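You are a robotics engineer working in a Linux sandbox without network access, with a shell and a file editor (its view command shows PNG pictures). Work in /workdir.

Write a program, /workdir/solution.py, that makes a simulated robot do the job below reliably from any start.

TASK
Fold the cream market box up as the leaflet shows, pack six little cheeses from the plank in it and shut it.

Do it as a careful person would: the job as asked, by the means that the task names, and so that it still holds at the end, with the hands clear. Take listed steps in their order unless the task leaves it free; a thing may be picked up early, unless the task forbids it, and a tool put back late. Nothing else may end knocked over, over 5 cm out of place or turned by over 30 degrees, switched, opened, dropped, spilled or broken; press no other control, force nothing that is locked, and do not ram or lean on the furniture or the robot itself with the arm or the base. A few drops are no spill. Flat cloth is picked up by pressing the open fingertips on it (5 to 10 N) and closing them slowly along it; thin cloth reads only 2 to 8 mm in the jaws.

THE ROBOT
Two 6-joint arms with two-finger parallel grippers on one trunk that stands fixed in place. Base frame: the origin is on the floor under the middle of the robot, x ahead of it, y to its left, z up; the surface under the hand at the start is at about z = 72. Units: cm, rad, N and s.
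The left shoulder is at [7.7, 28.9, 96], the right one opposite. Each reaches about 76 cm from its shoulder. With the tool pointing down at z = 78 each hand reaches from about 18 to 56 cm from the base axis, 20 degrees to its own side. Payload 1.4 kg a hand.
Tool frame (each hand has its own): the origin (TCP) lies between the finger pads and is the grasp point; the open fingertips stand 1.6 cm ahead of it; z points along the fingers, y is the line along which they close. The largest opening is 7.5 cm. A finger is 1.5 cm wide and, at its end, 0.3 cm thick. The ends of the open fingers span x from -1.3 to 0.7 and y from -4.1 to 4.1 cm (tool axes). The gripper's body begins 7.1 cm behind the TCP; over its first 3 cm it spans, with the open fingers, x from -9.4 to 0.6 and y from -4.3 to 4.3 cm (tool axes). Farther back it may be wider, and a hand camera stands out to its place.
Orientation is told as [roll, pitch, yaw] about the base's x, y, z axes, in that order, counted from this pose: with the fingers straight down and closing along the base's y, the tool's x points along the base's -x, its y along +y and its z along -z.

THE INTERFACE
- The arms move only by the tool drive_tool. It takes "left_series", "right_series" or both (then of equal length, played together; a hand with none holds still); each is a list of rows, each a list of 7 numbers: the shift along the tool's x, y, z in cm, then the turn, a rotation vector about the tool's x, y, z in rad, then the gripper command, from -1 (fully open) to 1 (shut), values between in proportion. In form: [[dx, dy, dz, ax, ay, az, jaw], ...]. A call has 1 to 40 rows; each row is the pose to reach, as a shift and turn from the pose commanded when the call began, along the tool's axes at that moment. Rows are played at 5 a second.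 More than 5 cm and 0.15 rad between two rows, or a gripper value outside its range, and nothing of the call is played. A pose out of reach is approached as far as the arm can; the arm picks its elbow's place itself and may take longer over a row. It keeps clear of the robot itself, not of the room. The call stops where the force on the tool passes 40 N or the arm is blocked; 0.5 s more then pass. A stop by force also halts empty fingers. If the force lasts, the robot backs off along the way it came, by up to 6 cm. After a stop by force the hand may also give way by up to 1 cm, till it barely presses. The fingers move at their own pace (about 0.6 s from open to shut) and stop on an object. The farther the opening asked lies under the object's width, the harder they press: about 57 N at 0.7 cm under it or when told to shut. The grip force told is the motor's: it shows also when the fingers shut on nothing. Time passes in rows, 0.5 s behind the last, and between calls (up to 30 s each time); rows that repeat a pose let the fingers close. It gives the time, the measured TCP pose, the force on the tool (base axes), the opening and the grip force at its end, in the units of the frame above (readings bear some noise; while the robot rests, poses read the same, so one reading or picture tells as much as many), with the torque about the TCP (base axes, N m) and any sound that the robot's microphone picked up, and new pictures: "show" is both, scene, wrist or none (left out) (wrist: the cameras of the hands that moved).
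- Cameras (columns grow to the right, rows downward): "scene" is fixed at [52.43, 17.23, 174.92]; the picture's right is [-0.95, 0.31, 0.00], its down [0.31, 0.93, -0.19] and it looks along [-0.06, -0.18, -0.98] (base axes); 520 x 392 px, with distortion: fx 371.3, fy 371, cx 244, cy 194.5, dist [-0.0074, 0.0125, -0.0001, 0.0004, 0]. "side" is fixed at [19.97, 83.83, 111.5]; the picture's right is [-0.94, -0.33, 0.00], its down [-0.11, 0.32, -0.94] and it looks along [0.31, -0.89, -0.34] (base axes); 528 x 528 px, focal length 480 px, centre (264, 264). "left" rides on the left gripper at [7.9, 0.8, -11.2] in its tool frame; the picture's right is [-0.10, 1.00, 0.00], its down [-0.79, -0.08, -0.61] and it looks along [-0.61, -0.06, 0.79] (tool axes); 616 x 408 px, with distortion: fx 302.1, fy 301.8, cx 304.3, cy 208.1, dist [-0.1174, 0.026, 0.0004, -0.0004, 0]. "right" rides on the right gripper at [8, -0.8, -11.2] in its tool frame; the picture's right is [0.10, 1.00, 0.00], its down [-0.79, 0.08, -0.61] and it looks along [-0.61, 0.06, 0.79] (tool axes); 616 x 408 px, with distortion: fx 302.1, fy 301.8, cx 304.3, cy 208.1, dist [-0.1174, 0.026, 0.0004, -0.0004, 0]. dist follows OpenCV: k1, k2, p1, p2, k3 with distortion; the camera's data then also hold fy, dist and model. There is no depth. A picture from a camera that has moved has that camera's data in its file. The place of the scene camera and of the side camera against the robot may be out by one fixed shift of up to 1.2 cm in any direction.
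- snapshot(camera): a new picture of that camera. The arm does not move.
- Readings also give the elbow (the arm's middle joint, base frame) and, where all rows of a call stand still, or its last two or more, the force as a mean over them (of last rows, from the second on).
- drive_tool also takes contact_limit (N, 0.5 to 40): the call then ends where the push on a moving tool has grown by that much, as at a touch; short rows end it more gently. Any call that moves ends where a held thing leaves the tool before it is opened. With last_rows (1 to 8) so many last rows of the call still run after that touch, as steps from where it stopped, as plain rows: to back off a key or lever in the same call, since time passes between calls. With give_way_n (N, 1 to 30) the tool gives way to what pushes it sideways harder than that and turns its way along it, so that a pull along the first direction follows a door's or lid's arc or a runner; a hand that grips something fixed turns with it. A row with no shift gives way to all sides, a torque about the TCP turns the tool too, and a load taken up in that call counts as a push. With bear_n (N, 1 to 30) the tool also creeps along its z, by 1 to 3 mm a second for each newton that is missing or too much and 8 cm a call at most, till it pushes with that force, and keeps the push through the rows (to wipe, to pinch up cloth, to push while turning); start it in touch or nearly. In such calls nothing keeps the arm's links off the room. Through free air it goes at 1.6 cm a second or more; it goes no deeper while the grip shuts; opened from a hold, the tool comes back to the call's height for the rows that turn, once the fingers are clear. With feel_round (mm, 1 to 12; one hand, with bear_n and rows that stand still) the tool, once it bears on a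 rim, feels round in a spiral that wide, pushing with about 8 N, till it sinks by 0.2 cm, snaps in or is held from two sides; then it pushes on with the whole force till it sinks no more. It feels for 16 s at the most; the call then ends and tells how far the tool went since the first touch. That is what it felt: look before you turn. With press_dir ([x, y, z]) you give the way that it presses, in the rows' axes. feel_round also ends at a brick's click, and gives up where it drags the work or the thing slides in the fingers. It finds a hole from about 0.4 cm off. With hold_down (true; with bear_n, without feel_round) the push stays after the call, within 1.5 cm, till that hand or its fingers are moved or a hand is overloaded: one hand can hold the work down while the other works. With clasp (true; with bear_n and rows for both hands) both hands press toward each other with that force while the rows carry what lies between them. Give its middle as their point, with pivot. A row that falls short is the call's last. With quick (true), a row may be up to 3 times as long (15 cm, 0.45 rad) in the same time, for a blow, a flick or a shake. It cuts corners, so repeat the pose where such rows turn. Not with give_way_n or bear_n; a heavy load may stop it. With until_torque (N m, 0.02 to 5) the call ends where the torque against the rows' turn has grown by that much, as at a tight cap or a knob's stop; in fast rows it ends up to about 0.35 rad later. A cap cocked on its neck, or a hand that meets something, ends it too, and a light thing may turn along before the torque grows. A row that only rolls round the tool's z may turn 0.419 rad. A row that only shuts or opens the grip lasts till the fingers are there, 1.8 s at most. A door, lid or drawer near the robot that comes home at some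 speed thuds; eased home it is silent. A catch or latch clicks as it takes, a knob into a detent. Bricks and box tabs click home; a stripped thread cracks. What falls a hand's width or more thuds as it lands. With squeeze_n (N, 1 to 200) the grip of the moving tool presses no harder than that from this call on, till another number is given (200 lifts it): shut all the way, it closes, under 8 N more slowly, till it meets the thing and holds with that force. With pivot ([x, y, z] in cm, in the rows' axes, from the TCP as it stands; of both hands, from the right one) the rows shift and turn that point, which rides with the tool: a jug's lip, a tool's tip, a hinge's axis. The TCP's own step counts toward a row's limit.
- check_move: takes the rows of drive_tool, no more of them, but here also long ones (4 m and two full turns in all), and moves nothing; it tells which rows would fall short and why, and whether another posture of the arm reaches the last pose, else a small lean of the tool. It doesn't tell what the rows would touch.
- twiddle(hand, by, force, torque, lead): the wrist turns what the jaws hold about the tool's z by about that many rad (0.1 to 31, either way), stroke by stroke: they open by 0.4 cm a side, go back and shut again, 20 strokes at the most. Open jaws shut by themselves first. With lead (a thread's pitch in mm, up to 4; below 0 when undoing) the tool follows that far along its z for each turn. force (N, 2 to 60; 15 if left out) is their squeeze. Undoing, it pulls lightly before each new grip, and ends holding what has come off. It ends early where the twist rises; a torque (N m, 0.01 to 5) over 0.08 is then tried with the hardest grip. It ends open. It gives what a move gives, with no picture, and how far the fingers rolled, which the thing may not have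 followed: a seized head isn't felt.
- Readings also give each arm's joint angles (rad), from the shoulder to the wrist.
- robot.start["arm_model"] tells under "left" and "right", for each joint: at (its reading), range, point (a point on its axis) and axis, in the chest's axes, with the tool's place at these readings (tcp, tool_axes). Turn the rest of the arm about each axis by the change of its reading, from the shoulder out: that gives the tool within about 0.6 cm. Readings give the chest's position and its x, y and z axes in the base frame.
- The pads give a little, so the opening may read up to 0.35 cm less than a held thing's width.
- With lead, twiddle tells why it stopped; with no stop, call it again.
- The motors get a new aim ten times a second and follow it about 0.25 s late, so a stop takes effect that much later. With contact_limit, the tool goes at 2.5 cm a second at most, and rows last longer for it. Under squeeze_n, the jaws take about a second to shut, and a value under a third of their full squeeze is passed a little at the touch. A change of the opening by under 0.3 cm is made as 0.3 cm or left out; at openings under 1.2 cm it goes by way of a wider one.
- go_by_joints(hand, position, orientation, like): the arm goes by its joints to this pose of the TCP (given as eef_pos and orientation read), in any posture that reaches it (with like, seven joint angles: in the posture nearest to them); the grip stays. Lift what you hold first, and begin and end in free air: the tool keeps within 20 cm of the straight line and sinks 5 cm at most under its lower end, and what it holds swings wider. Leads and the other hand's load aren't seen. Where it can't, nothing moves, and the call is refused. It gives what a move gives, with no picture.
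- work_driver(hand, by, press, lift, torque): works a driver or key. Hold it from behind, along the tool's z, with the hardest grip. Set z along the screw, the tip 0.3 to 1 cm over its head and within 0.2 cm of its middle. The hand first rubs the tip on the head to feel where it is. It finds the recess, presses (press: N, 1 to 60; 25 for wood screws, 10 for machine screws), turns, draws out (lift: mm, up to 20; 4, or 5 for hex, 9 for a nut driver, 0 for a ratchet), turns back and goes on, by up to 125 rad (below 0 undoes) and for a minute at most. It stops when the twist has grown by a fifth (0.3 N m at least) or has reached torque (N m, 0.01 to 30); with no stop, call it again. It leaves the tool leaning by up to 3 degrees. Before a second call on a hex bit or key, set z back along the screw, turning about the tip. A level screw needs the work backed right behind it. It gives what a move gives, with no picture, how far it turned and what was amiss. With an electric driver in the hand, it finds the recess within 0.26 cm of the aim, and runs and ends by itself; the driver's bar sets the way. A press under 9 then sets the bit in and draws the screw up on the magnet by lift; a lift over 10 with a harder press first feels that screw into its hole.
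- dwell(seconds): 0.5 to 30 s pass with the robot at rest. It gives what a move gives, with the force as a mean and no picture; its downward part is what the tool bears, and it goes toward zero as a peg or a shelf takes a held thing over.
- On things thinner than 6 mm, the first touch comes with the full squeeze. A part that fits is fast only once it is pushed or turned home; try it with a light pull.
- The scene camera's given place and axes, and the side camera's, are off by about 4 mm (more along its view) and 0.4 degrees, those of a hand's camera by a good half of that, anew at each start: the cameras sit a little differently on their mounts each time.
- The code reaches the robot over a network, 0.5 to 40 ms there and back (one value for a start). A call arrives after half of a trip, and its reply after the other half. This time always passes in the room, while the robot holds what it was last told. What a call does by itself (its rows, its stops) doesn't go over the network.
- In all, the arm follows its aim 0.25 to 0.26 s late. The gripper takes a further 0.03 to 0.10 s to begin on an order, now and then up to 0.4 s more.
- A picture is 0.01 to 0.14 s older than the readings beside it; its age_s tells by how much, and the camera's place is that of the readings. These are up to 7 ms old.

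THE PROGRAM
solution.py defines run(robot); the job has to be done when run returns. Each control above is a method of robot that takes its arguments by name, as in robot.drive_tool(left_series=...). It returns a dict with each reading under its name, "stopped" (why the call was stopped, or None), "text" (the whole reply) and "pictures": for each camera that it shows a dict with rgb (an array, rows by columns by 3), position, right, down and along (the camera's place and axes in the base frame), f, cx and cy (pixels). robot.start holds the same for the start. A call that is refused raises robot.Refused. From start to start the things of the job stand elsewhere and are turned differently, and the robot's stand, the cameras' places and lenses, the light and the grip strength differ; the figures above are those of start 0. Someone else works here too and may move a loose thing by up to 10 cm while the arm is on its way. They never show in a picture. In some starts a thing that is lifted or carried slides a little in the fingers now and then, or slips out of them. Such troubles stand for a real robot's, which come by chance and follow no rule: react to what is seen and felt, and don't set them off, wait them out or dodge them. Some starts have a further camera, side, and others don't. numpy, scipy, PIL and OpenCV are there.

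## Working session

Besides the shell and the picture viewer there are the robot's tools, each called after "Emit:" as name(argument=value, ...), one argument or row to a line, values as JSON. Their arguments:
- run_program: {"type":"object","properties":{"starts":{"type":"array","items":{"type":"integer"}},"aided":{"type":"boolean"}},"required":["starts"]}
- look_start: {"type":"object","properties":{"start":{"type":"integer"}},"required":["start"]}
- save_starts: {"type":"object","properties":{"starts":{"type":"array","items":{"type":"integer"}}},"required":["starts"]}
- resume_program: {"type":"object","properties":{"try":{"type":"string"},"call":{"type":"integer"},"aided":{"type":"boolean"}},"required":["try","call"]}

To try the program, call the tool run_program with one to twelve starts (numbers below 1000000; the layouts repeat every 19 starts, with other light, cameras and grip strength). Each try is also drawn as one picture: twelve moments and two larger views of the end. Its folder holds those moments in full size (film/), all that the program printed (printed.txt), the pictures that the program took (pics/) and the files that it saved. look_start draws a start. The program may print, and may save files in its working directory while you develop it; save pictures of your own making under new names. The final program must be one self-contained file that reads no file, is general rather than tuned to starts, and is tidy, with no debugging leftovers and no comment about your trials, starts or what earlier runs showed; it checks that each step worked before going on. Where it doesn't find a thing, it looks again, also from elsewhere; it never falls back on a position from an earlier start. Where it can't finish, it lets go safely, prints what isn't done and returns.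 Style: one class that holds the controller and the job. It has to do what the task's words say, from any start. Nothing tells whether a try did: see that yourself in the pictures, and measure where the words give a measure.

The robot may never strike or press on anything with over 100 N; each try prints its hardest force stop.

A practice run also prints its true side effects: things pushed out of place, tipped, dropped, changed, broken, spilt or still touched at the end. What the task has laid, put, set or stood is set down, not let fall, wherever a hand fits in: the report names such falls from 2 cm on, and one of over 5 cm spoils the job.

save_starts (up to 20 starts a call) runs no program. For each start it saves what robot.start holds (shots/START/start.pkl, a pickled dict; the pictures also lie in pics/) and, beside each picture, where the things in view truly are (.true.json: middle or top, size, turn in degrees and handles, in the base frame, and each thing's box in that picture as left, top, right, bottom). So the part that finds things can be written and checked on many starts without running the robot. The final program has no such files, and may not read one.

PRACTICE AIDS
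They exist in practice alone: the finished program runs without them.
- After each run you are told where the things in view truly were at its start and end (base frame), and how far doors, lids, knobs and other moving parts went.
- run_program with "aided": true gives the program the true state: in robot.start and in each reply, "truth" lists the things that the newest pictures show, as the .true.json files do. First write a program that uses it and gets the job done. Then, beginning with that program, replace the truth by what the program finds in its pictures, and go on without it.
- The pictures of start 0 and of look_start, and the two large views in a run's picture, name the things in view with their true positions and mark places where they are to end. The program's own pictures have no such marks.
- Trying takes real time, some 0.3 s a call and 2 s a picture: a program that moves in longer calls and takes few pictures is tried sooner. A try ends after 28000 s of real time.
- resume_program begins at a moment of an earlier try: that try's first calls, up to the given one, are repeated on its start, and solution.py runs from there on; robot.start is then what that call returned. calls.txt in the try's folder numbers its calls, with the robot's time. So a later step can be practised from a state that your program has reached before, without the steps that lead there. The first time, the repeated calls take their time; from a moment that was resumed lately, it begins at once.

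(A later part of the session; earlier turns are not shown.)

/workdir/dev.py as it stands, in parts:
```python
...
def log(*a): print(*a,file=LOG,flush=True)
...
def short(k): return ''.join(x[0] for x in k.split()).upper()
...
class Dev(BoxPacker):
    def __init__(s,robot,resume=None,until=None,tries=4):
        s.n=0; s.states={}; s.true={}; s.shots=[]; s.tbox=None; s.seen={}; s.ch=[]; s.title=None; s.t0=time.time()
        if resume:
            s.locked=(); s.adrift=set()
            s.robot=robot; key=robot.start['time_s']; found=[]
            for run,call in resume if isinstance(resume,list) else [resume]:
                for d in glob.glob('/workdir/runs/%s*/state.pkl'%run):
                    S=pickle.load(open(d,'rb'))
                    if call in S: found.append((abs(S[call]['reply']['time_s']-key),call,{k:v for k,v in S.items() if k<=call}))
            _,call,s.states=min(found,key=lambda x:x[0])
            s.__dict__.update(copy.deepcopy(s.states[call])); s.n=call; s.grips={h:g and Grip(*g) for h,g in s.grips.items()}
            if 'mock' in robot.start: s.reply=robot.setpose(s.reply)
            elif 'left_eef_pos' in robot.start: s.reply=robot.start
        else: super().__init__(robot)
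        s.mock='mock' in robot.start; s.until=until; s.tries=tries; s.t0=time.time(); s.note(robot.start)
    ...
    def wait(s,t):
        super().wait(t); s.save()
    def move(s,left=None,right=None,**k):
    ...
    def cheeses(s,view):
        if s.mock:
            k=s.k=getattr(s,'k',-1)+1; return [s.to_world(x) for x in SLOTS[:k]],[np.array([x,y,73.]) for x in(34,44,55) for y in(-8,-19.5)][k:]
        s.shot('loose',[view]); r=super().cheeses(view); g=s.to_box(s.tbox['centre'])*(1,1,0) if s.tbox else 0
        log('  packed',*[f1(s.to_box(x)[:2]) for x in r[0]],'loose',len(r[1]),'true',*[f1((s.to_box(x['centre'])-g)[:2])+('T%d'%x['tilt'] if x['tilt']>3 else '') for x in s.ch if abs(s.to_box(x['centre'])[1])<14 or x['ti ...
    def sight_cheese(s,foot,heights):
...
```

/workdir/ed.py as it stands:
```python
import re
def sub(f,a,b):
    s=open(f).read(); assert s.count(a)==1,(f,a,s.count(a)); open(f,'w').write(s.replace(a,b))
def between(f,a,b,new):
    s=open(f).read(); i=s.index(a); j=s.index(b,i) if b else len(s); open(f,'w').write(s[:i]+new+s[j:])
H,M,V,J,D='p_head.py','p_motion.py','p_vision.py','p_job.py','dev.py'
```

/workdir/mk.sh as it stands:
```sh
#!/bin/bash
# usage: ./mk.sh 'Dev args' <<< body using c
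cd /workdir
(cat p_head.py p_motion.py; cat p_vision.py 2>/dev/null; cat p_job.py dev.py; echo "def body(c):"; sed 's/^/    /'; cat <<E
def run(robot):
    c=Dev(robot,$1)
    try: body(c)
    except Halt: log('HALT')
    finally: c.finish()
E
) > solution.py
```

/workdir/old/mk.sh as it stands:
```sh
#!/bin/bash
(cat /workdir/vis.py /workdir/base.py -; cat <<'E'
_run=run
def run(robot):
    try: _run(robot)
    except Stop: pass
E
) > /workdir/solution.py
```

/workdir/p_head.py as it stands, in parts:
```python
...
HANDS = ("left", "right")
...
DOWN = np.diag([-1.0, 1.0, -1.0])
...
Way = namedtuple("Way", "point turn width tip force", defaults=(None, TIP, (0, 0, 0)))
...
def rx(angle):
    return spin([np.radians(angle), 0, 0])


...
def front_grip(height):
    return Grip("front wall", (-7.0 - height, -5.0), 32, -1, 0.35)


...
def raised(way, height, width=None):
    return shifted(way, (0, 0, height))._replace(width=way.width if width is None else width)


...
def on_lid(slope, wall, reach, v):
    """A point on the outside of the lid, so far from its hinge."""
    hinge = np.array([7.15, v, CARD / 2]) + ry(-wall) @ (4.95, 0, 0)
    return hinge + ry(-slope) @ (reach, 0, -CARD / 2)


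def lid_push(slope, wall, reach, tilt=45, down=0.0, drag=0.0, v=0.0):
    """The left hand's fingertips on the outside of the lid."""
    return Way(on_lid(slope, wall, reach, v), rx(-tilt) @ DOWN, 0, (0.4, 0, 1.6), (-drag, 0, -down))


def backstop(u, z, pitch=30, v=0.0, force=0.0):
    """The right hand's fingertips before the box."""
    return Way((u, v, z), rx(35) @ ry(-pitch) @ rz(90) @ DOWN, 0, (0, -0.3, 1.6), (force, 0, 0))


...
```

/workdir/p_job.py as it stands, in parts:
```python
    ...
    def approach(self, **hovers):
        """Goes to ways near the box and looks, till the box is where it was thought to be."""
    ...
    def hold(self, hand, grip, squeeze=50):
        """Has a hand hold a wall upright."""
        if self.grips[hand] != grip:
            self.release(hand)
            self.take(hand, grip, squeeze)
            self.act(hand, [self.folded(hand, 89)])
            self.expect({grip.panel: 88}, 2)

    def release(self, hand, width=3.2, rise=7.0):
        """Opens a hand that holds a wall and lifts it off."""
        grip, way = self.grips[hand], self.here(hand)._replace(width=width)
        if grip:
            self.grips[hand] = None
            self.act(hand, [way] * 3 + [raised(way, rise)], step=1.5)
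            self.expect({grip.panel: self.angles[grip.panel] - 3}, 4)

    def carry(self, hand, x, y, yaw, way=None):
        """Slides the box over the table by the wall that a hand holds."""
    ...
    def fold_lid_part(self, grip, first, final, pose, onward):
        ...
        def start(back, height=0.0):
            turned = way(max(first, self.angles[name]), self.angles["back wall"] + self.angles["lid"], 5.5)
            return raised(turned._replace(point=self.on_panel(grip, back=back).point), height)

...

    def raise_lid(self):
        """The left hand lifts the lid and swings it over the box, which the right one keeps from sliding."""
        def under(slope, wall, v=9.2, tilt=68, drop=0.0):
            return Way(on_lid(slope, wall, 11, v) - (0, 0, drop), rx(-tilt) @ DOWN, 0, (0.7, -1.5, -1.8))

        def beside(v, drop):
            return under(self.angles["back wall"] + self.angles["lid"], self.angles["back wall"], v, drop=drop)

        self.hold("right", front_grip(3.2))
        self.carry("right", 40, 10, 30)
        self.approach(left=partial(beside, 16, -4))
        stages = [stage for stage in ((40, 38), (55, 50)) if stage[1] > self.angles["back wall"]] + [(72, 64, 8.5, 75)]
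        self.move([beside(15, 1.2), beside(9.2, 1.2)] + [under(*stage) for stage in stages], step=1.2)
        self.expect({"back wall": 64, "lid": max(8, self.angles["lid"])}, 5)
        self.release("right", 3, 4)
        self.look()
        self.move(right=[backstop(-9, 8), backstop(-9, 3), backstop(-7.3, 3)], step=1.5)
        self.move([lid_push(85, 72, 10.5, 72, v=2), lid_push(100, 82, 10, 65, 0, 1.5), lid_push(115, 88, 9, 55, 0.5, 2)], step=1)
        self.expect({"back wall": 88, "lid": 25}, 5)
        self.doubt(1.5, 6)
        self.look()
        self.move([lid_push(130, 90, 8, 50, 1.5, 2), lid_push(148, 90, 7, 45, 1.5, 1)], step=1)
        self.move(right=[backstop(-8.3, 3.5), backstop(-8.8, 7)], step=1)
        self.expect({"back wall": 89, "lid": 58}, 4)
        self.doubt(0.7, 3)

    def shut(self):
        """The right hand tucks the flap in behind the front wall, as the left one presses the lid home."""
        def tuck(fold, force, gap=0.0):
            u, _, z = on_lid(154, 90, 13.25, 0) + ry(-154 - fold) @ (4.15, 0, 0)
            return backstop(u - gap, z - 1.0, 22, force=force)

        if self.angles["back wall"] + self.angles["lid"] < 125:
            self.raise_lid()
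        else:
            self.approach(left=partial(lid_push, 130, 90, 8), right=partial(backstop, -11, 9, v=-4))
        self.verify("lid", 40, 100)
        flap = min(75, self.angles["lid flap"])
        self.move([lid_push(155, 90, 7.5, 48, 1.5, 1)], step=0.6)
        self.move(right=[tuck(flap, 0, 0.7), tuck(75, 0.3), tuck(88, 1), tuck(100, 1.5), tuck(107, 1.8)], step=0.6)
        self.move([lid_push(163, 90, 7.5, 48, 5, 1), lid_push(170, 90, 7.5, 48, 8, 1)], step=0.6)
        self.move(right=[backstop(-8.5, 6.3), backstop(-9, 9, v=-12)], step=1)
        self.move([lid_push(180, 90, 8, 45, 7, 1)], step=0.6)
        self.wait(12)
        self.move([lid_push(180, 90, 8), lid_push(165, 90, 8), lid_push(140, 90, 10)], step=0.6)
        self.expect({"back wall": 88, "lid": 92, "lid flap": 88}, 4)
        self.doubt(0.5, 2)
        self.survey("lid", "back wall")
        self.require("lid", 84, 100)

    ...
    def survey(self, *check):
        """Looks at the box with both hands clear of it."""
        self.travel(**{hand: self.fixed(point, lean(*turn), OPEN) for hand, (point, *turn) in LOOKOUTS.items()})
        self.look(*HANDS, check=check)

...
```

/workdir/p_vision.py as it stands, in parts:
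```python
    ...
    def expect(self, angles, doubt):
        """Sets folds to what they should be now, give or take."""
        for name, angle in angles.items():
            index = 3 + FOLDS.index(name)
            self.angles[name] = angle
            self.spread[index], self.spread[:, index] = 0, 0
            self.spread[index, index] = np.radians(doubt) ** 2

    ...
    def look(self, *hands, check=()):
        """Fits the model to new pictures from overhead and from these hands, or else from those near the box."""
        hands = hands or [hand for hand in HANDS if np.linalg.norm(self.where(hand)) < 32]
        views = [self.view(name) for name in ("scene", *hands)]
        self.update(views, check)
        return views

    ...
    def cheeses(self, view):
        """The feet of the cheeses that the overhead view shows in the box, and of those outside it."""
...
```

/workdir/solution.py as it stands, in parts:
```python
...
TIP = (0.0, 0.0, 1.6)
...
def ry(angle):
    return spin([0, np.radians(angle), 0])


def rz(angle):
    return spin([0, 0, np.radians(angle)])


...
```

```bash
cd /workdir && python3 - <<'E'
exec(open('ed.py').read())
between(J,"        def under(slope, wall, v=9.2","        self.expect({\"back wall\": 88, \"lid\": 25}, 5)",'''        def under(slope, wall, v=9.2, tilt=68):
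            return Way(on_lid(slope, wall, 11, v), rx(-tilt) @ DOWN, 0, (0.7, -1.5, -1.8))

        def beside(v, height=0.0):
            return raised(under(self.slope() - 6, self.angles["back wall"], v), height)

        def ahead(*stages):
            return [stage for stage in stages if stage[0] > min(self.slope(), 110)]

        self.hold("right", front_grip(3.2))
        self.carry("right", 40, 10, 30)
        self.approach(left=partial(beside, 16, 5))
        stages = ahead((40, 38), (55, 50), (72, 64, 8.5, 75))
        self.move([beside(15), beside(9.2)] + [under(*stage) for stage in stages], step=1.2)
        if stages:
            self.expect({"back wall": 64, "lid": 8}, 5)
        self.release("right", 3, 4)
        self.look()
        self.move(right=[backstop(-9, 8), backstop(-9, 3), backstop(-7.3, 3)], step=1.5)
        stages = ahead((85, 72, 10.5, 72, 0, 0, 2), (100, 82, 10, 65, 0, 1.5), (115, 88, 9, 55, 0.5, 2))
        self.move([lid_push(*stage) for stage in stages], step=1)
''')
sub(J,'''    def raise_lid(self):''','''    def slope(self):
        return self.angles["back wall"] + self.angles["lid"]

    def raise_lid(self):''')
sub(J,'''        if self.angles["back wall"] + self.angles["lid"] < 125:''','''        if self.slope() < 125:''')
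sub(J,'''self.angles["back wall"] + self.angles["lid"], 5.5)''','''self.slope(), 5.5)''')
sub(J,'''        self.survey("lid", "back wall")
''','''        packed, _ = self.cheeses(self.survey("lid", "back wall")[0])
        if len(packed) > 1:
            self.expect({"back wall": 50, "lid": 50, "lid flap": 60}, 6)
''')
sub(J,"        self.look(*HANDS, check=check)","        return self.look(*HANDS, check=check)")
sub(D,"s.k=getattr(s,'k',-1)+1; return","s.k=getattr(s,'k',-1)+1\n            if k>6: return [],[]\n            return")
E
./mk.sh 'tries=3' <<< "c.run()"; python3 dry.py 0 2
```

```text
The box is folded, packed and shut.
dry ok
fold_ear:997 75 left joint 1.9 j5 @25;
roll_front/lock_tabs:1094 163 arms 1.8 rail-motor @2;
fold_lid_part/approach:829 195 left joint 1.3 j4 @14;
fold_lid_part:1145 212 left table 1.1 cam @4;
fold_lid_part:1148 215 left table 1.0 rail @22;
shut:1293 357 arms 0.2 tip-tip @9;
shut:1294 358 arms -0.1 tip-tip @1;
shut:1295 359 arms 1.9 tip-tip @1;
```

Emit:
run_program(
  starts=[0,9,16,8],
  aided=true,
)

```text
start 0: the program ran to its end; ended at 742 s after 371 calls; force stops 0; side effects: none; picture: runs/067_start0/film.png
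truly, at the start (base frame, cm): cream market box middle [41.6, 13.0, 72.1], turned -88.0 degrees; little cheese middle [45.0, -17.7, 74.2], turned 120.0 degrees; cream market box inside top [41.8, 13.0, 72.3], turned -88.0 degrees; little cheese middle [36.8, -17.7, 74.2], turned -5.0 degrees; little cheese middle [36.8, -9.3, 74.2], turned -59.0 degrees; little cheese middle [53.2, -17.7, 74.2], turned 66.0 degrees; little cheese middle [45.0, -9.3, 74.2], turned -162.0 degrees; little cheese middle [53.2, -9.3, 74.2], turned -56.0 degrees; plank middle [45.0, -13.5, 72.5], turned -90.0 degrees; cream market box front wall middle [32.0, 12.6, 72.1], turned to -0.0 degrees (shut 90.0, open 0.0); cream market box wall top middle [29.2, 12.5, 72.1], turned to 0.0 degrees (shut 90.0, open 0.0); cream market box inner wall middle [26.5, 12.4, 72.1], turned to 0.0 degrees (shut 90.0, open 0.0); cream market box right front ear middle [32.4, 0.5, 72.1], turned to -0.0 degrees (shut 90.0, open 0.0); cream market box right side middle [42.1, 0.9, 72.1], turned to 0.0 degrees (shut 90.0, open 0.0); cream market box left front ear middle [31.4, 24.7, 72.1], turned to -0.0 degrees (shut 90.0, open 0.0); cream market box left side middle [41.2, 25.1, 72.1], turned to -0.0 degrees (shut 90.0, open 0.0)
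truly, at the end (base frame, cm): cream market box middle [40.4, 8.5, 72.1], turned -65.0 degrees; little cheese middle [43.6, 9.8, 73.5], turned -15.0 degrees; cream market box inside top [40.5, 8.5, 72.3], turned -65.0 degrees; little cheese middle [41.1, 15.3, 73.5], turned -111.0 degrees; little cheese middle [45.5, 5.1, 73.5], turned -5.0 degrees; little cheese middle [37.7, 7.4, 73.5], turned 52.0 degrees; little cheese middle [35.5, 13.0, 73.5], turned -179.0 degrees; little cheese middle [40.1, 2.2, 73.5], turned 130.0 degrees; cream market box right front ear middle [37.0, -0.6, 74.6], turned to 89.6 degrees (shut 90.0, open 0.0); plank middle [45.0, -13.5, 72.5], turned -90.0 degrees; cream market box wall top middle [34.2, 5.5, 77.1], turned to 88.4 degrees (shut 90.0, open 0.0); cream market box right side middle [44.5, -0.3, 74.6], turned to 89.5 degrees (shut 90.0, open 0.0); cream market box right lid wing middle [44.6, 0.4, 75.1], turned to 91.8 degrees (shut 90.0, open 0.0); cream market box front wall middle [33.9, 5.4, 74.6], turned to 89.4 degrees (shut 90.0, open 0.0); cream market box inner wall middle [34.5, 5.7, 74.7], turned to 90.7 degrees (shut 90.0, open 0.0); cream market box lid flap middle [34.9, 5.9, 74.8], turned to 86.4 degrees (shut 90.0, open 0.0)
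truly, parts that move: cream market box front wall turns from 90 (shut) to 0 (open) degrees: -0 at the start, -0 to 90.7 on the way, 89.4 at the end; cream market box wall top turns from 90 (shut) to 0 (open) degrees: 0 at the start, 0 to 96.9 on the way, 88.4 at the end; cream market box inner wall turns from 90 (shut) to 0 (open) degrees: 0 at the start, 0 to 109.6 on the way, 90.7 at the end; cream market box right front ear turns from 90 (shut) to 0 (open) degrees: -0 at the start, -7.9 to 138.9 on the way, 89.6 at the end; cream market box right side turns from 90 (shut) to 0 (open) degrees: 0 at the start, 0 to 140 on the way, 89.5 at the end; cream market box left front ear turns from 90 (shut) to 0 (open) degrees: -0 at the start, -9.7 to 138.3 on the way, 89.6 at the end; cream market box left side turns from 90 (shut) to 0 (open) degrees: -0 at the start, -0 to 140.8 on the way, 89.5 at the end; cream market box left back ear turns from 90 (shut) to 0 (open) degrees: 0 at the start, -10 to 141.2 on the way, 82.7 at the end
The box is folded, packed and shut.

start 9: the program ran to its end; ended at 413 s after 209 calls; force stops 0; side effects: none; picture: runs/067_start9/film.png
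truly, at the start (base frame, cm): cream market box middle [43.1, 13.3, 72.1], turned -83.0 degrees; little cheese middle [45.0, -9.3, 74.2], turned -162.0 degrees; cream market box inside top [43.3, 13.4, 72.3], turned -83.0 degrees; little cheese middle [45.0, -17.7, 74.2], turned 120.0 degrees; little cheese middle [53.2, -17.7, 74.2], turned 66.0 degrees; little cheese middle [36.8, -17.7, 74.2], turned -5.0 degrees; little cheese middle [36.8, -9.3, 74.2], turned -59.0 degrees; little cheese middle [53.2, -9.3, 74.2], turned -56.0 degrees; cream market box inner wall middle [28.1, 11.5, 72.1], turned to 0.0 degrees (shut 90.0, open 0.0); cream market box wall top middle [30.8, 11.8, 72.1], turned to 0.0 degrees (shut 90.0, open 0.0); cream market box front wall middle [33.6, 12.2, 72.1], turned to -0.0 degrees (shut 90.0, open 0.0); plank middle [45.0, -13.5, 72.5], turned -90.0 degrees; cream market box right front ear middle [34.9, 0.1, 72.1], turned to -0.0 degrees (shut 90.0, open 0.0); cream market box left front ear middle [32.0, 24.2, 72.1], turned to -0.0 degrees (shut 90.0, open 0.0); cream market box right side middle [44.6, 1.3, 72.1], turned to 0.0 degrees (shut 90.0, open 0.0); cream market box left side middle [41.6, 25.4, 72.1], turned to -0.0 degrees (shut 90.0, open 0.0)
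truly, at the end (base frame, cm): cream market box middle [48.1, 9.8, 72.1], turned -93.0 degrees; little cheese middle [45.0, -9.3, 74.2], turned -162.0 degrees; cream market box inside top [48.3, 9.8, 72.3], turned -93.0 degrees; little cheese middle [45.0, -17.7, 74.2], turned 120.0 degrees; little cheese middle [53.2, -17.7, 74.2], turned 66.0 degrees; little cheese middle [36.8, -17.7, 74.2], turned -5.0 degrees; little cheese middle [36.8, -9.3, 74.2], turned -59.0 degrees; little cheese middle [53.2, -9.3, 74.2], turned -56.0 degrees; plank middle [45.0, -13.5, 72.5], turned -90.0 degrees; cream market box left front ear middle [41.7, 17.0, 74.8], turned to 90.8 degrees (shut 90.0, open 0.0); cream market box right front ear middle [40.8, 1.8, 75.7], turned to 86.0 degrees (shut 90.0, open 0.0); cream market box left side middle [48.6, 19.6, 74.6], turned to 85.7 degrees (shut 90.0, open 0.0); cream market box right side middle [47.7, -1.1, 74.3], turned to 60.4 degrees (shut 90.0, open 0.0); cream market box inner wall middle [38.6, 10.2, 73.9], turned to 87.0 degrees (shut 90.0, open 0.0); cream market box wall top middle [36.2, 10.3, 73.5], turned to 80.4 degrees (shut 90.0, open 0.0); cream market box front wall middle [38.6, 10.2, 72.7], turned to 11.9 degrees (shut 90.0, open 0.0)
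truly, parts that move: cream market box inner wall turns from 90 (shut) to 0 (open) degrees: 0 at the start, 0 to 102.7 on the way, 87 at the end; cream market box wall top turns from 90 (shut) to 0 (open) degrees: 0 at the start, 0 to 97.3 on the way, 80.4 at the end; cream market box front wall turns from 90 (shut) to 0 (open) degrees: -0 at the start, -0.1 to 90.7 on the way, 11.9 at the end; cream market box right front ear turns from 90 (shut) to 0 (open) degrees: -0 at the start, -10.4 to 137.1 on the way, 86 at the end; cream market box left front ear turns from 90 (shut) to 0 (open) degrees: -0 at the start, -9.5 to 138.3 on the way, 90.8 at the end; cream market box right side turns from 90 (shut) to 0 (open) degrees: 0 at the start, 0 to 141.1 on the way, 60.4 at the end; cream market box left side turns from 90 (shut) to 0 (open) degrees: -0 at the start, -0 to 140.7 on the way, 85.7 at the end; cream market box left back ear turns from 90 (shut) to 0 (open) degrees: 0 at the start, -9.8 to 139.9 on the way, 82.9 at the end
Failed to roll the front wall in: the right hand has no hold.
Failed to roll the front wall in: the box is not seen.
Failed to roll the front wall in: the right hand has no hold.

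start 16: the program ran to its end; ended at 507 s after 266 calls; force stops 0; side effects: none; picture: runs/067_start16/film.png
truly, at the start (base frame, cm): cream market box middle [41.3, 18.6, 72.1], turned -121.0 degrees; little cheese middle [53.2, -17.7, 74.2], turned 66.0 degrees; cream market box inside top [41.4, 18.5, 72.3], turned -121.0 degrees; little cheese middle [53.2, -9.3, 74.2], turned -56.0 degrees; little cheese middle [36.8, -9.3, 74.2], turned -59.0 degrees; little cheese middle [36.8, -17.7, 74.2], turned -5.0 degrees; little cheese middle [45.0, -17.7, 74.2], turned 120.0 degrees; little cheese middle [45.0, -9.3, 74.2], turned -162.0 degrees; cream market box right side middle [34.9, 8.2, 72.1], turned to 0.0 degrees (shut 90.0, open 0.0); cream market box right front ear middle [26.6, 13.3, 72.1], turned to -0.0 degrees (shut 90.0, open 0.0); plank middle [45.0, -13.5, 72.5], turned -90.0 degrees; cream market box right back ear middle [43.1, 3.3, 72.1], turned to 0.0 degrees (shut 90.0, open 0.0); cream market box front wall middle [33.0, 23.6, 72.1], turned to -0.0 degrees (shut 90.0, open 0.0); cream market box wall top middle [30.7, 25.1, 72.1], turned to 0.0 degrees (shut 90.0, open 0.0); cream market box inner wall middle [28.3, 26.5, 72.1], turned to 0.0 degrees (shut 90.0, open 0.0); cream market box back wall middle [49.5, 13.6, 72.1], turned to -0.0 degrees (shut 90.0, open 0.0)
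truly, at the end (base frame, cm): cream market box middle [48.7, 11.1, 72.2], turned -90.0 degrees; little cheese middle [53.1, -18.0, 74.2], turned 65.0 degrees; cream market box inside top [48.9, 11.1, 72.3], turned -90.0 degrees; little cheese middle [53.2, -9.6, 74.2], turned -57.0 degrees; little cheese middle [36.8, -9.4, 74.2], turned -60.0 degrees; little cheese middle [36.7, -17.8, 74.2], turned -6.0 degrees; little cheese middle [44.9, -17.9, 74.2], turned 119.0 degrees; little cheese middle [45.0, -9.5, 74.2], turned -162.0 degrees; plank middle [45.0, -13.7, 72.5], turned -91.0 degrees; cream market box right front ear middle [41.9, 2.8, 75.7], turned to 90.7 degrees (shut 90.0, open 0.0); cream market box left front ear middle [42.0, 18.1, 74.8], turned to 91.9 degrees (shut 90.0, open 0.0); cream market box left side middle [48.7, 21.0, 74.6], turned to 85.3 degrees (shut 90.0, open 0.0); cream market box right side middle [48.7, 0.3, 74.3], turned to 60.2 degrees (shut 90.0, open 0.0); cream market box wall top middle [36.8, 11.2, 73.7], turned to 79.8 degrees (shut 90.0, open 0.0); cream market box inner wall middle [39.2, 11.2, 74.0], turned to 86.6 degrees (shut 90.0, open 0.0); cream market box front wall middle [39.1, 11.2, 72.7], turned to 14.0 degrees (shut 90.0, open 0.0)
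truly, parts that move: cream market box right side turns from 90 (shut) to 0 (open) degrees: 0 at the start, 0 to 139.8 on the way, 60.2 at the end; cream market box right front ear turns from 90 (shut) to 0 (open) degrees: -0 at the start, -7.5 to 139.2 on the way, 90.7 at the end; cream market box right back ear turns from 90 (shut) to 0 (open) degrees: 0 at the start, -7.7 to 139.5 on the way, 82.5 at the end; cream market box front wall turns from 90 (shut) to 0 (open) degrees: -0 at the start, -0.1 to 90.6 on the way, 14 at the end; cream market box wall top turns from 90 (shut) to 0 (open) degrees: 0 at the start, 0 to 97.4 on the way, 79.8 at the end; cream market box inner wall turns from 90 (shut) to 0 (open) degrees: 0 at the start, 0 to 103.9 on the way, 86.6 at the end; cream market box back wall turns from 90 (shut) to 0 (open) degrees: -0 at the start, -1 to 9.3 on the way, -0.3 at the end; cream market box left front ear turns from 90 (shut) to 0 (open) degrees: -0 at the start, -8.3 to 138.9 on the way, 91.9 at the end
Failed to fold the left front ear: the left hand has no hold.
Failed to roll the front wall in: the right hand has no hold.
Failed to roll the front wall in: the front wall stands at 25 degrees.
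Failed to roll the front wall in: the front wall stands at 27 degrees.

start 8: the program ran to its end; ended at 447 s after 230 calls; force stops 0; side effects: none; picture: runs/067_start8/film.png
truly, at the start (base frame, cm): cream market box middle [43.4, 14.0, 72.1], turned -87.0 degrees; little cheese middle [45.0, -17.7, 74.2], turned 120.0 degrees; cream market box inside top [43.6, 14.0, 72.3], turned -87.0 degrees; little cheese middle [45.0, -9.3, 74.2], turned -162.0 degrees; little cheese middle [36.8, -9.3, 74.2], turned -59.0 degrees; little cheese middle [36.8, -17.7, 74.2], turned -5.0 degrees; little cheese middle [53.2, -17.7, 74.2], turned 66.0 degrees; little cheese middle [53.2, -9.3, 74.2], turned -56.0 degrees; cream market box front wall middle [33.8, 13.5, 72.1], turned to -0.0 degrees (shut 90.0, open 0.0); cream market box wall top middle [31.0, 13.3, 72.1], turned to 0.0 degrees (shut 90.0, open 0.0); cream market box inner wall middle [28.3, 13.2, 72.1], turned to 0.0 degrees (shut 90.0, open 0.0); cream market box left front ear middle [33.0, 25.5, 72.1], turned to -0.0 degrees (shut 90.0, open 0.0); cream market box right front ear middle [34.4, 1.4, 72.1], turned to -0.0 degrees (shut 90.0, open 0.0); cream market box left side middle [42.7, 26.1, 72.1], turned to -0.0 degrees (shut 90.0, open 0.0); cream market box right side middle [44.1, 1.9, 72.1], turned to 0.0 degrees (shut 90.0, open 0.0); cream market box back wall middle [53.0, 14.6, 72.1], turned to -0.0 degrees (shut 90.0, open 0.0)
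truly, at the end (base frame, cm): cream market box middle [52.1, 11.6, 72.3], turned -91.0 degrees; little cheese middle [45.0, -17.7, 74.2], turned 120.0 degrees; cream market box inside top [52.3, 11.6, 72.4], turned -91.0 degrees; little cheese middle [45.0, -9.3, 74.2], turned -162.0 degrees; little cheese middle [36.8, -9.3, 74.2], turned -59.0 degrees; little cheese middle [36.8, -17.7, 74.2], turned -5.0 degrees; little cheese middle [53.2, -17.7, 74.2], turned 66.0 degrees; little cheese middle [53.2, -9.3, 74.2], turned -56.0 degrees; plank middle [45.0, -13.5, 72.5], turned -90.0 degrees; cream market box left front ear middle [45.0, 18.7, 75.2], turned to 81.8 degrees (shut 90.0, open 0.0); cream market box right front ear middle [44.1, 4.0, 75.5], turned to 65.9 degrees (shut 90.0, open 0.0); cream market box left side middle [52.3, 21.5, 74.8], turned to 83.9 degrees (shut 90.0, open 0.0); cream market box inner wall middle [39.7, 11.7, 75.0], turned to 49.7 degrees (shut 90.0, open 0.0); cream market box wall top middle [39.8, 11.7, 72.4], turned to 46.9 degrees (shut 90.0, open 0.0); cream market box right side middle [52.1, 1.4, 74.7], turned to 75.9 degrees (shut 90.0, open 0.0); cream market box front wall middle [42.5, 11.7, 72.3], turned to -4.6 degrees (shut 90.0, open 0.0)
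truly, parts that move: cream market box front wall turns from 90 (shut) to 0 (open) degrees: -0 at the start, -15.1 to 90.6 on the way, -4.6 at the end; cream market box wall top turns from 90 (shut) to 0 (open) degrees: 0 at the start, 0 to 97.2 on the way, 46.9 at the end; cream market box inner wall turns from 90 (shut) to 0 (open) degrees: 0 at the start, 0 to 104.2 on the way, 49.7 at the end; cream market box left front ear turns from 90 (shut) to 0 (open) degrees: -0 at the start, -8.8 to 138.7 on the way, 81.8 at the end; cream market box right front ear turns from 90 (shut) to 0 (open) degrees: -0 at the start, -8.3 to 138 on the way, 65.9 at the end; cream market box left side turns from 90 (shut) to 0 (open) degrees: -0 at the start, -0 to 140.4 on the way, 83.9 at the end; cream market box right side turns from 90 (shut) to 0 (open) degrees: 0 at the start, 0 to 140.2 on the way, 75.9 at the end; cream market box back wall turns from 90 (shut) to 0 (open) degrees: -0 at the start, -0.4 to 15 on the way, -0.1 at the end
Failed to roll the front wall in: the right hand has no hold.
Failed to roll the front wall in: the front wall stands at 22 degrees.
Failed to roll the front wall in: the right hand has no hold.
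```

```bash
cd /workdir && for s in 0 9 16 8; do echo "--- $s"; awk '/== roll the front/{f=1} f{print} /FAILED roll|== raise the back/{if(f)exit}' runs/067_start$s/log.txt | tail -n +6 | cut -c1-170; done
```

```text
--- 0
155 roll_front+33 r(-6.9 -3.2 8.9) d(0.4 -0.2 0.4) F(-2 -1 0) B(0.3 0.8)+1 IW=5 WT=6 LFE=89 RFE=89 FW=86 
156 roll_front+34 r(-2.0 -3.3 6.7) d(0.3 -0.3 0.1) F(-2 -2 4) B(1.2 0.7)+3 IW=14 WT=56 FW=91 RFE=98 LFE=94 
157 roll_front+36 r(-3.1 -3.1 4.4) d(-0.2 -0.1 -0.2) F(1 3 5) B(0.4 0.8)+2 WT=89 RFE=94 LFE=90 RS=89 
158 roll_front+42 r(-4.4 -2.9 2.4) d(-0.2 0.1 0.3) F(0 0 6) B(0.2 0.9)+1 WT=97 IW=44 RFE=91 
159 lock_tabs+8 r(-6.0 -2.8 1.4) d(0 0.2 0.7) F(1 0 3) B(0.3 1.0)+1 IW=58 
160 lock_tabs+9 r(-7.1 -3.1 2.7) d(-0.3 -0.1 -0.7) F(3 3 -2) w0.91 B(-0.2 0.6)+1/3 IW=110 WT=70 
161 lock_tabs+11 r(-7.1 -3.1 2.4) d(-0.3 -0.1 -0.2) F(0 2 -1) w0.87 B(-0.1 0.7)+1/3  
162 release+5 l(-0.5 9.5 8.2) d(-0.2 -0.1 -0.6) F(0 1 -1) B(-0.1 0.7)+1/2  
163 lock_tabs+13 l(-6.7 6.6 5.8) d(0.1 0.1 0.4) F(0 0 2) B(-0.1 0.6)+1/2  
164 lock_tabs+16 l(-6.9 6.7 5.4) d(-0.1 0.2 0.1) F(0 1 13) B(-0.1 0.5)+1/3  
165 lock_tabs+16 l(-6.9 6.8 5.3) d(-0.1 0.3 0) F(0 0 18) B(-0.1 0.5)+1/3  
166 lock_tabs+16 l(-6.9 6.8 5.3) d(-0.1 0.3 0) F(0 -1 24) B(-0.1 0.5)+1/3  
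167 lock_tabs+16 l(-7.1 6.9 5.1) d(-0.3 0.4 -0.2) F(-1 0 28) B(-0.1 0.5)+1/3  
168 lock_tabs+16 l(-7.3 7.0 4.7) d(-0.5 0.5 -0.6) F(0 -1 30) B(-0.2 0.5)+1/3 IW=106 WT=74 
169 lock_tabs+17 l(-6.9 12.0 10.5) d(-0.1 0 -0.5) F(1 -1 -1) r(-7.0 -3.0 6.5) d(-0.2 0 -0.5) F(0 0 -1) B(-0.2 0.8)+1 WT=90 IW=89  !!heard: click, click
170 lock_tabs+18 r(-8.1 -24.9 15.6) d(-0.1 0.1 -0.4) F(1 0 -1) B(-0.2 0.8)+1  
173   look lock_tabs+24 0.97/681 moved(-0.4 -0.2 0.6) B(0.2 1.0)+1 WT=90-9 IW=89+10 
== raise the back wall t=357
--- 9
155 roll_front+33 r(-6.7 -3.0 9.0) d(0.6 0 0.5) F(-4 -2 0) B(1.1 -2.1)-3 IW=5 WT=6 LFE=89 FW=86 RFE=89 RS=82 
156 roll_front+34 r(-2.2 -3.0 6.9) d(0.1 0 0.2) F(-4 -1 3) B(1.6 -2.3)-1 WT=57 IW=14 FW=91 RFE=98 LFE=93 
157 roll_front+36 r(-3.0 -2.7 4.6) d(-0.2 0.3 0.1) F(2 2 5) B(1.0 -2.1)-3 WT=90 RFE=94 LFE=90 RS=89 
158 roll_front+42 r(-4.2 -2.6 2.5) d(0.1 0.4 0.4) F(-1 0 5) B(1.0 -2.0)-4 IW=43 WT=97 
159 lock_tabs+8 r(-5.8 -2.6 1.7) d(0.2 0.4 1.0) F(1 0 4) B(1.0 -2.0)-4 RFE=90 IW=54 
160 lock_tabs+9 r(-6.7 -2.9 2.5) d(0.1 0.1 -0.9) F(-1 1 -2) w1.80 B(0.5 -2.2)-3/2 IW=80 WT=84 
FAILED roll the front wall in the right hand has no hold
--- 16
177 roll_front+33 r(-6.7 -3.1 9.1) d(0.6 -0.1 0.6) F(-2 -2 1) B(1.4 -0.3)-0 IW=5 WT=6 LFE=89 RFE=89 FW=86 
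178 roll_front+34 r(-1.8 -3.2 7.1) d(0.5 -0.2 0.5) F(-3 -1 4) B(2.4 -0.5)+2 IW=14 WT=53 FW=91 RFE=97 
179 roll_front+36 r(-3.0 -2.9 4.5) d(-0.1 0.1 -0.1) F(-2 0 5) B(1.3 -0.3)+0 WT=90 RFE=94 RS=89 
180 roll_front+42 r(-4.2 -2.5 3.1) d(0.1 0.5 1.0) F(0 1 1) B(1.1 -0.1)-1 WT=97 IW=38 !!stopped in row 7 (right hand): the held thing left the tool; the commanded pose is 
182 lock_tabs+8 r(-5.8 -2.4 2.0) d(0.2 0.6 1.3) F(0 0 5) B(1.1 0)-1 IW=53 RFE=90 
183 lock_tabs+9 r(-6.8 -2.8 2.8) d(0 0.2 -0.6) F(-1 0 0) w1.67 B(0.7 -0.3)+0/2 IW=84 WT=82 
FAILED roll the front wall in the right hand has no hold
--- 8
155 roll_front+33 r(-7.0 -3.1 8.9) d(0.3 -0.1 0.4) F(-2 -2 0) B(0.6 -1.3)-1 IW=4 WT=5 LFE=89 RFE=88 FW=84 
156 roll_front+34 r(-2.0 -3.3 6.7) d(0.3 -0.3 0.1) F(-1 -1 4) B(1.3 -1.3)+1 WT=56 IW=14 FW=91 RFE=98 LFE=92 
157 roll_front+36 r(-3.2 -3.1 4.2) d(-0.3 -0.1 -0.4) F(-3 -2 4) B(0.4 -1.2)-1 WT=93 RFE=94 RS=90 
158 roll_front+42 r(-4.4 -2.9 2.2) d(-0.1 0.1 0) F(1 2 5) B(0.2 -1.1)-1 RFE=91 IW=47 WT=97 LFE=90 
159 lock_tabs+8 r(-6.0 -2.9 1.6) d(0 0.1 0.9) F(1 0 4) B(0.3 -1.0)-1 IW=56 
160 lock_tabs+9 r(-6.9 -3.2 2.4) d(-0.1 -0.2 -1.0) F(-3 0 -2) w1.68 B(-0.4 -1.3)-1/2 IW=87 WT=80 
FAILED roll the front wall in the right hand has no hold
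```

```bash
cd /workdir && sed -n '/def roll_front/,/def raise_back/p' old/v65/p_job.py | tail -32
```

```text
        self.move(right=[inward(angle) for angle in sweep(106, 145, 6)], step=0.8)
        self.lock_tabs()

    def lock_tabs(self):
        """Pinches the double wall and strokes down it, ever harder, till its tabs click into the floor."""
        def way(z, width, down=0.0, u=-6.8):
            return Way((u, -3, z), rx(18) @ rz(90) @ DOWN, width, TIP, (0, 0, -down))

        def press(z, down=0.0):
            return Way((-6.8, -3, z), rx(18) @ rz(45) @ DOWN, 0, TIP, (0, 0, -down))

        self.move(right=[way(0.7, 3.8, 2.5, -5.4)] * 3, step=0.8)
        self.move(right=[way(0.7, 0, 1)] * 8, squeeze_n=200)
        self.check_grip("right")
        for squeeze, push in ((13, 26), (17, 31), (9, 22)):
            if self.clicks < 2:
                self.move(right=[way(1.5, 1.6)] * 3 + [way(3.8, 1.6)], step=1)
                self.move(right=[way(3.8, 0)] * 7, squeeze_n=squeeze)
                self.move(right=[way(2.3, 0, push)] * 6 + [way(2.3, 0)])
        self.move(right=[way(2.5, 2.5)] * 3 + [way(7, 2.5)], step=1.5)
        if self.clicks < 2:
            self.move(right=[press(7), press(5.3), press(5.3, 25), press(5.3), press(8)], step=1)
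        self.move(right=[Way((-8, -25, 16), rz(20) @ DOWN)])
        self.expect({"left front ear": 90, "right front ear": 90, "left side": 89, "right side": 88}, 2)
        if self.clicks:
            self.expect({"front wall": 89.5, "wall top": 80, "inner wall": 99}, 1)
        else:
            self.expect({"front wall": 51, "wall top": 53, "inner wall": 63}, 4)
        self.look()
        self.require("front wall", 85, 95)

    def raise_back(self):
```

```bash
cd /workdir && for d in runs/064_* runs/065_*; do echo "--- $d"; grep -E "^[0-9]+ lock_tabs" $d/log.txt | head -6 | sed -n '1,2p;5p' | cut -c1-150; done
```

```text
--- runs/064_start12
--- runs/064_start14
--- runs/064_start15
--- runs/064_start16
--- runs/064_start4
--- runs/064_start7
--- runs/065_start1
159 lock_tabs+8 r(-5.6 -2.6 1.8) d(-0.2 0.4 1.1) F(-1 0 4) B(0.5 0.6)+0 RFE=90 
160 lock_tabs+9 r(-6.8 -2.6 1.7) d(0 0.4 1.0) F(0 1 4) w0.87 B(0.6 0.7)+1 IW=110 WT=71 
163 lock_tabs+15 r(-7.0 -3.2 3.2) d(-0.2 -0.2 0.9) F(-1 -1 2) w0.87 B(0.5 0.7)+0  
--- runs/065_start10
159 lock_tabs+8 r(-5.6 -2.9 1.7) d(-0.2 0.1 1.0) F(-1 0 4) B(-0.6 1.2)+1 RFE=91 
160 lock_tabs+9 r(-6.8 -2.8 1.7) d(0 0.2 1.0) F(1 1 5) w0.85 B(-0.4 1.3)+2 IW=110 WT=70 
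163 lock_tabs+15 r(-7.0 -3.0 3.2) d(-0.2 0 0.9) F(0 -1 0) w0.90 B(-0.4 1.3)+1 WT=80 IW=100  !!heard: click, click
--- runs/065_start11
159 lock_tabs+8 r(-5.5 -2.5 1.7) d(-0.1 0.5 1.0) F(-1 -1 4) B(0.2 -0.4)-1  
160 lock_tabs+9 r(-6.7 -2.6 1.5) d(0.1 0.4 0.8) F(2 1 3) w0.84 B(0.4 -0.3)-1 IW=111 WT=69 
163 lock_tabs+15 r(-6.9 -3.1 1.4) d(-0.1 -0.1 -0.9) F(-2 -1 0) w1.36 B(0.1 -0.9)-1 LS=89 IW=102 WT=71 
--- runs/065_start13
159 lock_tabs+8 r(-5.4 -2.6 1.7) d(0 0.4 1.0) F(1 1 3) B(0 0)-0 RFE=90 
160 lock_tabs+9 r(-6.7 -2.7 1.6) d(0.1 0.3 0.9) F(1 1 3) w0.84 B(0.1 0)-0 IW=110 WT=70 
163 lock_tabs+15 r(-7.0 -3.2 1.2) d(-0.2 -0.2 -1.1) F(0 2 0) w0.93 B(-0.2 -0.4)-0/2 IW=110 WT=70 
--- runs/065_start16
159 lock_tabs+8 r(-5.5 -2.8 1.8) d(-0.1 0.2 1.1) F(-2 -1 4) B(1.0 -0.1)-1  
160 lock_tabs+9 r(-6.7 -2.8 1.7) d(0.1 0.2 1.0) F(2 2 4) w0.85 B(1.2 0)-1 IW=110 WT=71 
163 lock_tabs+15 r(-6.9 -3.2 3.2) d(-0.1 -0.2 0.9) F(-3 -3 2) w0.85 B(1.1 0)-1  
--- runs/065_start17
159 lock_tabs+8 r(-5.5 -2.6 2.0) d(-0.1 0.4 1.3) F(-1 0 4) B(0 0)-0  
160 lock_tabs+9 r(-6.5 -2.6 1.8) d(0.3 0.4 1.1) F(-3 0 4) w1.36 B(0.1 0)-0 IW=99 WT=72 
185 lock_tabs+13 r(-7.1 -3.6 2.2) d(-0.3 -0.6 -1.6) F(-1 -1 -3) w1.43 B(-0.3 -0.5)-1/5 LS=92 IW=103 WT=71 
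--- runs/065_start18
159 lock_tabs+8 r(-5.3 -2.9 1.5) d(0.1 0.1 0.8) F(-1 0 2) B(1.0 -1.1)-2 RFE=90 IW=45 
160 lock_tabs+9 r(-6.5 -2.9 1.2) d(0.3 0.1 0.5) F(2 0 3) w0.87 B(1.3 -1.1)-2 IW=105 WT=75 
163 lock_tabs+15 r(-6.6 -3.1 3.2) d(0.2 -0.1 0.9) F(-2 -2 2) w0.90 B(1.1 -1.1)-2 WT=81  !!heard: click, click
--- runs/065_start2
159 lock_tabs+8 r(-5.5 -2.8 1.7) d(-0.1 0.2 1.0) F(-1 -1 5) B(0.9 -0.3)-1  
160 lock_tabs+9 r(-6.7 -2.8 1.5) d(0.1 0.2 0.8) F(0 0 2) w0.86 B(1.1 -0.3)-1 IW=109 WT=71 
163 lock_tabs+15 r(-7.1 -2.9 3.0) d(-0.3 0.1 0.7) F(-4 -5 2) w0.89 B(0.8 -0.3)-1 WT=80 IW=101 
--- runs/065_start3
159 lock_tabs+8 r(-5.6 -2.6 1.7) d(-0.2 0.4 1.0) F(0 1 4) B(0 -0.8)-2  
160 lock_tabs+9 r(-6.8 -2.6 1.6) d(0 0.4 0.9) F(1 1 3) w0.85 B(0.2 -0.7)-1 IW=109 WT=71 
163 lock_tabs+15 r(-7.0 -2.9 3.0) d(-0.2 0.1 0.7) F(0 2 2) w0.90 B(0 -0.7)-2 WT=78 IW=103 
--- runs/065_start6
159 lock_tabs+8 r(-5.8 -2.7 1.4) d(-0.4 0.3 0.7) F(2 2 4) w3.57 B(0.3 0)+0 IW=50 
160 lock_tabs+9 r(-6.8 -2.7 1.3) d(0 0.3 0.6) F(1 2 3) w0.85 B(0.4 0)+1 IW=110 WT=70 
163 lock_tabs+15 r(-7.0 -2.9 3.1) d(-0.2 0.1 0.8) F(-2 -3 4) w0.90 B(0.3 0)+0 WT=80 IW=100  !!heard: click, click
--- runs/065_start8
159 lock_tabs+8 r(-5.5 -2.8 1.6) d(-0.1 0.2 0.9) F(0 1 4) B(0.1 -1.1)-2 RFE=90 
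160 lock_tabs+9 r(-6.7 -2.9 1.6) d(0.1 0.1 0.9) F(2 2 5) w0.88 B(0.3 -1.1)-1 IW=109 WT=71 
163 lock_tabs+15 r(-7.0 -3.0 3.4) d(-0.2 0 1.1) F(1 0 5) w0.88 B(0.2 -1.0)-1  
--- runs/065_start9
159 lock_tabs+8 r(-5.4 -2.8 1.7) d(0 0.2 1.0) F(-1 -2 4) B(0.8 -1.9)-4 RFE=90 IW=43 
160 lock_tabs+9 r(-6.4 -2.8 1.5) d(0.4 0.2 0.8) F(-3 0 4) w1.52 B(0.9 -1.8)-4 IW=94 WT=76 
194 lock_tabs+13 r(-7.1 -4.1 1.8) d(-0.3 -1.1 -2.0) F(-1 -2 -3) w1.45 B(0.3 -2.0)-3/4 LS=92 IW=102 WT=71 
```

```bash
cd /workdir && sed -n 156,162p runs/067_start9/calls.txt; ./mk.sh 'resume=("067_start*",158)' <<'E'
def way(z, width, down=0.0, u=-6.8, th=0, ro=18, ya=0, v=-3):
    return Way((u, v, z), rz(ya) @ rx(ro) @ ry(-th) @ rz(90) @ DOWN, width, TIP, (0, 0, -down))
def st(t): log('   ',t,'w %.2f'%c.reply['right_grip_width'],'f %.0f'%c.reply['right_finger_force'],{short(k):round(v,1) for k,v in c.seen.items() if k in('front wall','wall top','inner wall')},'tilt',c.tbox['tilt'],'T',np.round(rz(-c.yaw)@c.reply['right_wrist_torque'],2))
c.move(right=[way(0.7, 3.8, 2.5, -5.4)] * 3, step=0.8); st('ready')
c.move(right=[way(0.7, 0, 1)] * 8, squeeze_n=200); st('pinch')
c.wait(4); st('wait')
for th in (6,12,0,-8,0,8,0):
    c.move(right=[way(0.7, 0, 1,th=th)] * 2, swing=0.05); st('pitch %d'%th)
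for ro in (28,8,18):
    c.move(right=[way(0.7, 0, 1,ro=ro)] * 2, swing=0.05); st('roll %d'%ro)
E
python3 - <<'E'
import re
s=open('/workdir/dev.py').read()
print("glob" in s)
E
sed -i "s#glob.glob('/workdir/runs/%s\*/state.pkl'%run)#glob.glob('/workdir/runs/%s/state.pkl'%run)#" dev.py solution.py; grep -n "state.pkl'%run" solution.py
```

```text
156 329.2 s drive_tool
157 330.4 s drive_tool
158 332.3 s drive_tool
159 334.0 s drive_tool
160 336.8 s drive_tool
161 339.0 s drive_tool
162 341.4 s drive_tool
True
1405:                for d in glob.glob('/workdir/runs/%s/state.pkl'%run):
```

Emit:
resume_program(
  try="067_start9",
  call=158,
  aided=true,
)

```text
start 9: the program ran to its end; ended at 355 s after 13 calls; force stops 0; side effects: cheese box front is still touched; cheese box inner is still touched; cheese box left side is still touched; picture: runs/068_start9/film.png
truly, at the start (base frame, cm): cream market box middle [43.1, 13.3, 72.1], turned -83.0 degrees; little cheese middle [45.0, -9.3, 74.2], turned -162.0 degrees; cream market box inside top [43.3, 13.4, 72.3], turned -83.0 degrees; little cheese middle [45.0, -17.7, 74.2], turned 120.0 degrees; little cheese middle [53.2, -17.7, 74.2], turned 66.0 degrees; little cheese middle [36.8, -17.7, 74.2], turned -5.0 degrees; little cheese middle [36.8, -9.3, 74.2], turned -59.0 degrees; little cheese middle [53.2, -9.3, 74.2], turned -56.0 degrees; cream market box inner wall middle [28.1, 11.5, 72.1], turned to 0.0 degrees (shut 90.0, open 0.0); cream market box wall top middle [30.8, 11.8, 72.1], turned to 0.0 degrees (shut 90.0, open 0.0); cream market box front wall middle [33.6, 12.2, 72.1], turned to -0.0 degrees (shut 90.0, open 0.0); plank middle [45.0, -13.5, 72.5],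 turned -90.0 degrees; cream market box right front ear middle [34.9, 0.1, 72.1], turned to -0.0 degrees (shut 90.0, open 0.0); cream market box left front ear middle [32.0, 24.2, 72.1], turned to -0.0 degrees (shut 90.0, open 0.0); cream market box right side middle [44.6, 1.3, 72.1], turned to 0.0 degrees (shut 90.0, open 0.0); cream market box left side middle [41.6, 25.4, 72.1], turned to -0.0 degrees (shut 90.0, open 0.0)
truly, at the end (base frame, cm): cream market box middle [48.8, 10.2, 72.5], turned -92.0 degrees; little cheese middle [45.0, -9.3, 74.2], turned -162.0 degrees; cream market box inside top [48.9, 10.2, 72.6], turned -92.0 degrees; little cheese middle [45.0, -17.7, 74.2], turned 120.0 degrees; little cheese middle [53.2, -17.7, 74.2], turned 66.0 degrees; little cheese middle [36.8, -17.7, 74.2], turned -5.0 degrees; little cheese middle [36.8, -9.3, 74.2], turned -59.0 degrees; little cheese middle [53.2, -9.3, 74.2], turned -56.0 degrees; cream market box left side middle [49.0, 19.9, 75.0], turned to 89.0 degrees (shut 90.0, open 0.0); cream market box right front ear middle [41.6, 3.7, 74.7], turned to 89.6 degrees (shut 90.0, open 0.0); cream market box inner wall middle [42.1, 10.5, 74.9], turned to 105.7 degrees (shut 90.0, open 0.0); cream market box front wall middle [41.5, 10.5, 74.6], turned to 89.8 degrees (shut 90.0, open 0.0); cream market box wall top middle [41.7, 10.5, 77.2], turned to 74.6 degrees (shut 90.0, open 0.0); cream market box left back ear middle [56.1, 16.9, 75.3], turned to 82.9 degrees (shut 90.0, open 0.0); cream market box left front ear middle [42.1, 17.2, 74.7], turned to 89.6 degrees (shut 90.0, open 0.0); cream market box right side middle [48.3, 0.5, 74.9], turned to 88.6 degrees (shut 90.0, open 0.0)
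truly, parts that move: cream market box inner wall turns from 90 (shut) to 0 (open) degrees: 0 at the start, 0 to 111.1 on the way, 105.7 at the end; cream market box wall top turns from 90 (shut) to 0 (open) degrees: 0 at the start, 0 to 97.3 on the way, 74.6 at the end; cream market box front wall turns from 90 (shut) to 0 (open) degrees: -0 at the start, -0 to 90.7 on the way, 89.8 at the end; cream market box right front ear turns from 90 (shut) to 0 (open) degrees: -0 at the start, -10.4 to 137.1 on the way, 89.6 at the end; cream market box left front ear turns from 90 (shut) to 0 (open) degrees: -0 at the start, -9.5 to 138.3 on the way, 89.6 at the end; cream market box right side turns from 90 (shut) to 0 (open) degrees: 0 at the start, 0 to 141.1 on the way, 88.6 at the end; cream market box left side turns from 90 (shut) to 0 (open) degrees: -0 at the start, -0 to 140.7 on the way, 89 at the end; cream market box left back ear turns from 90 (shut) to 0 (open) degrees: 0 at the start, -9.8 to 139.9 on the way, 82.9 at the end
```

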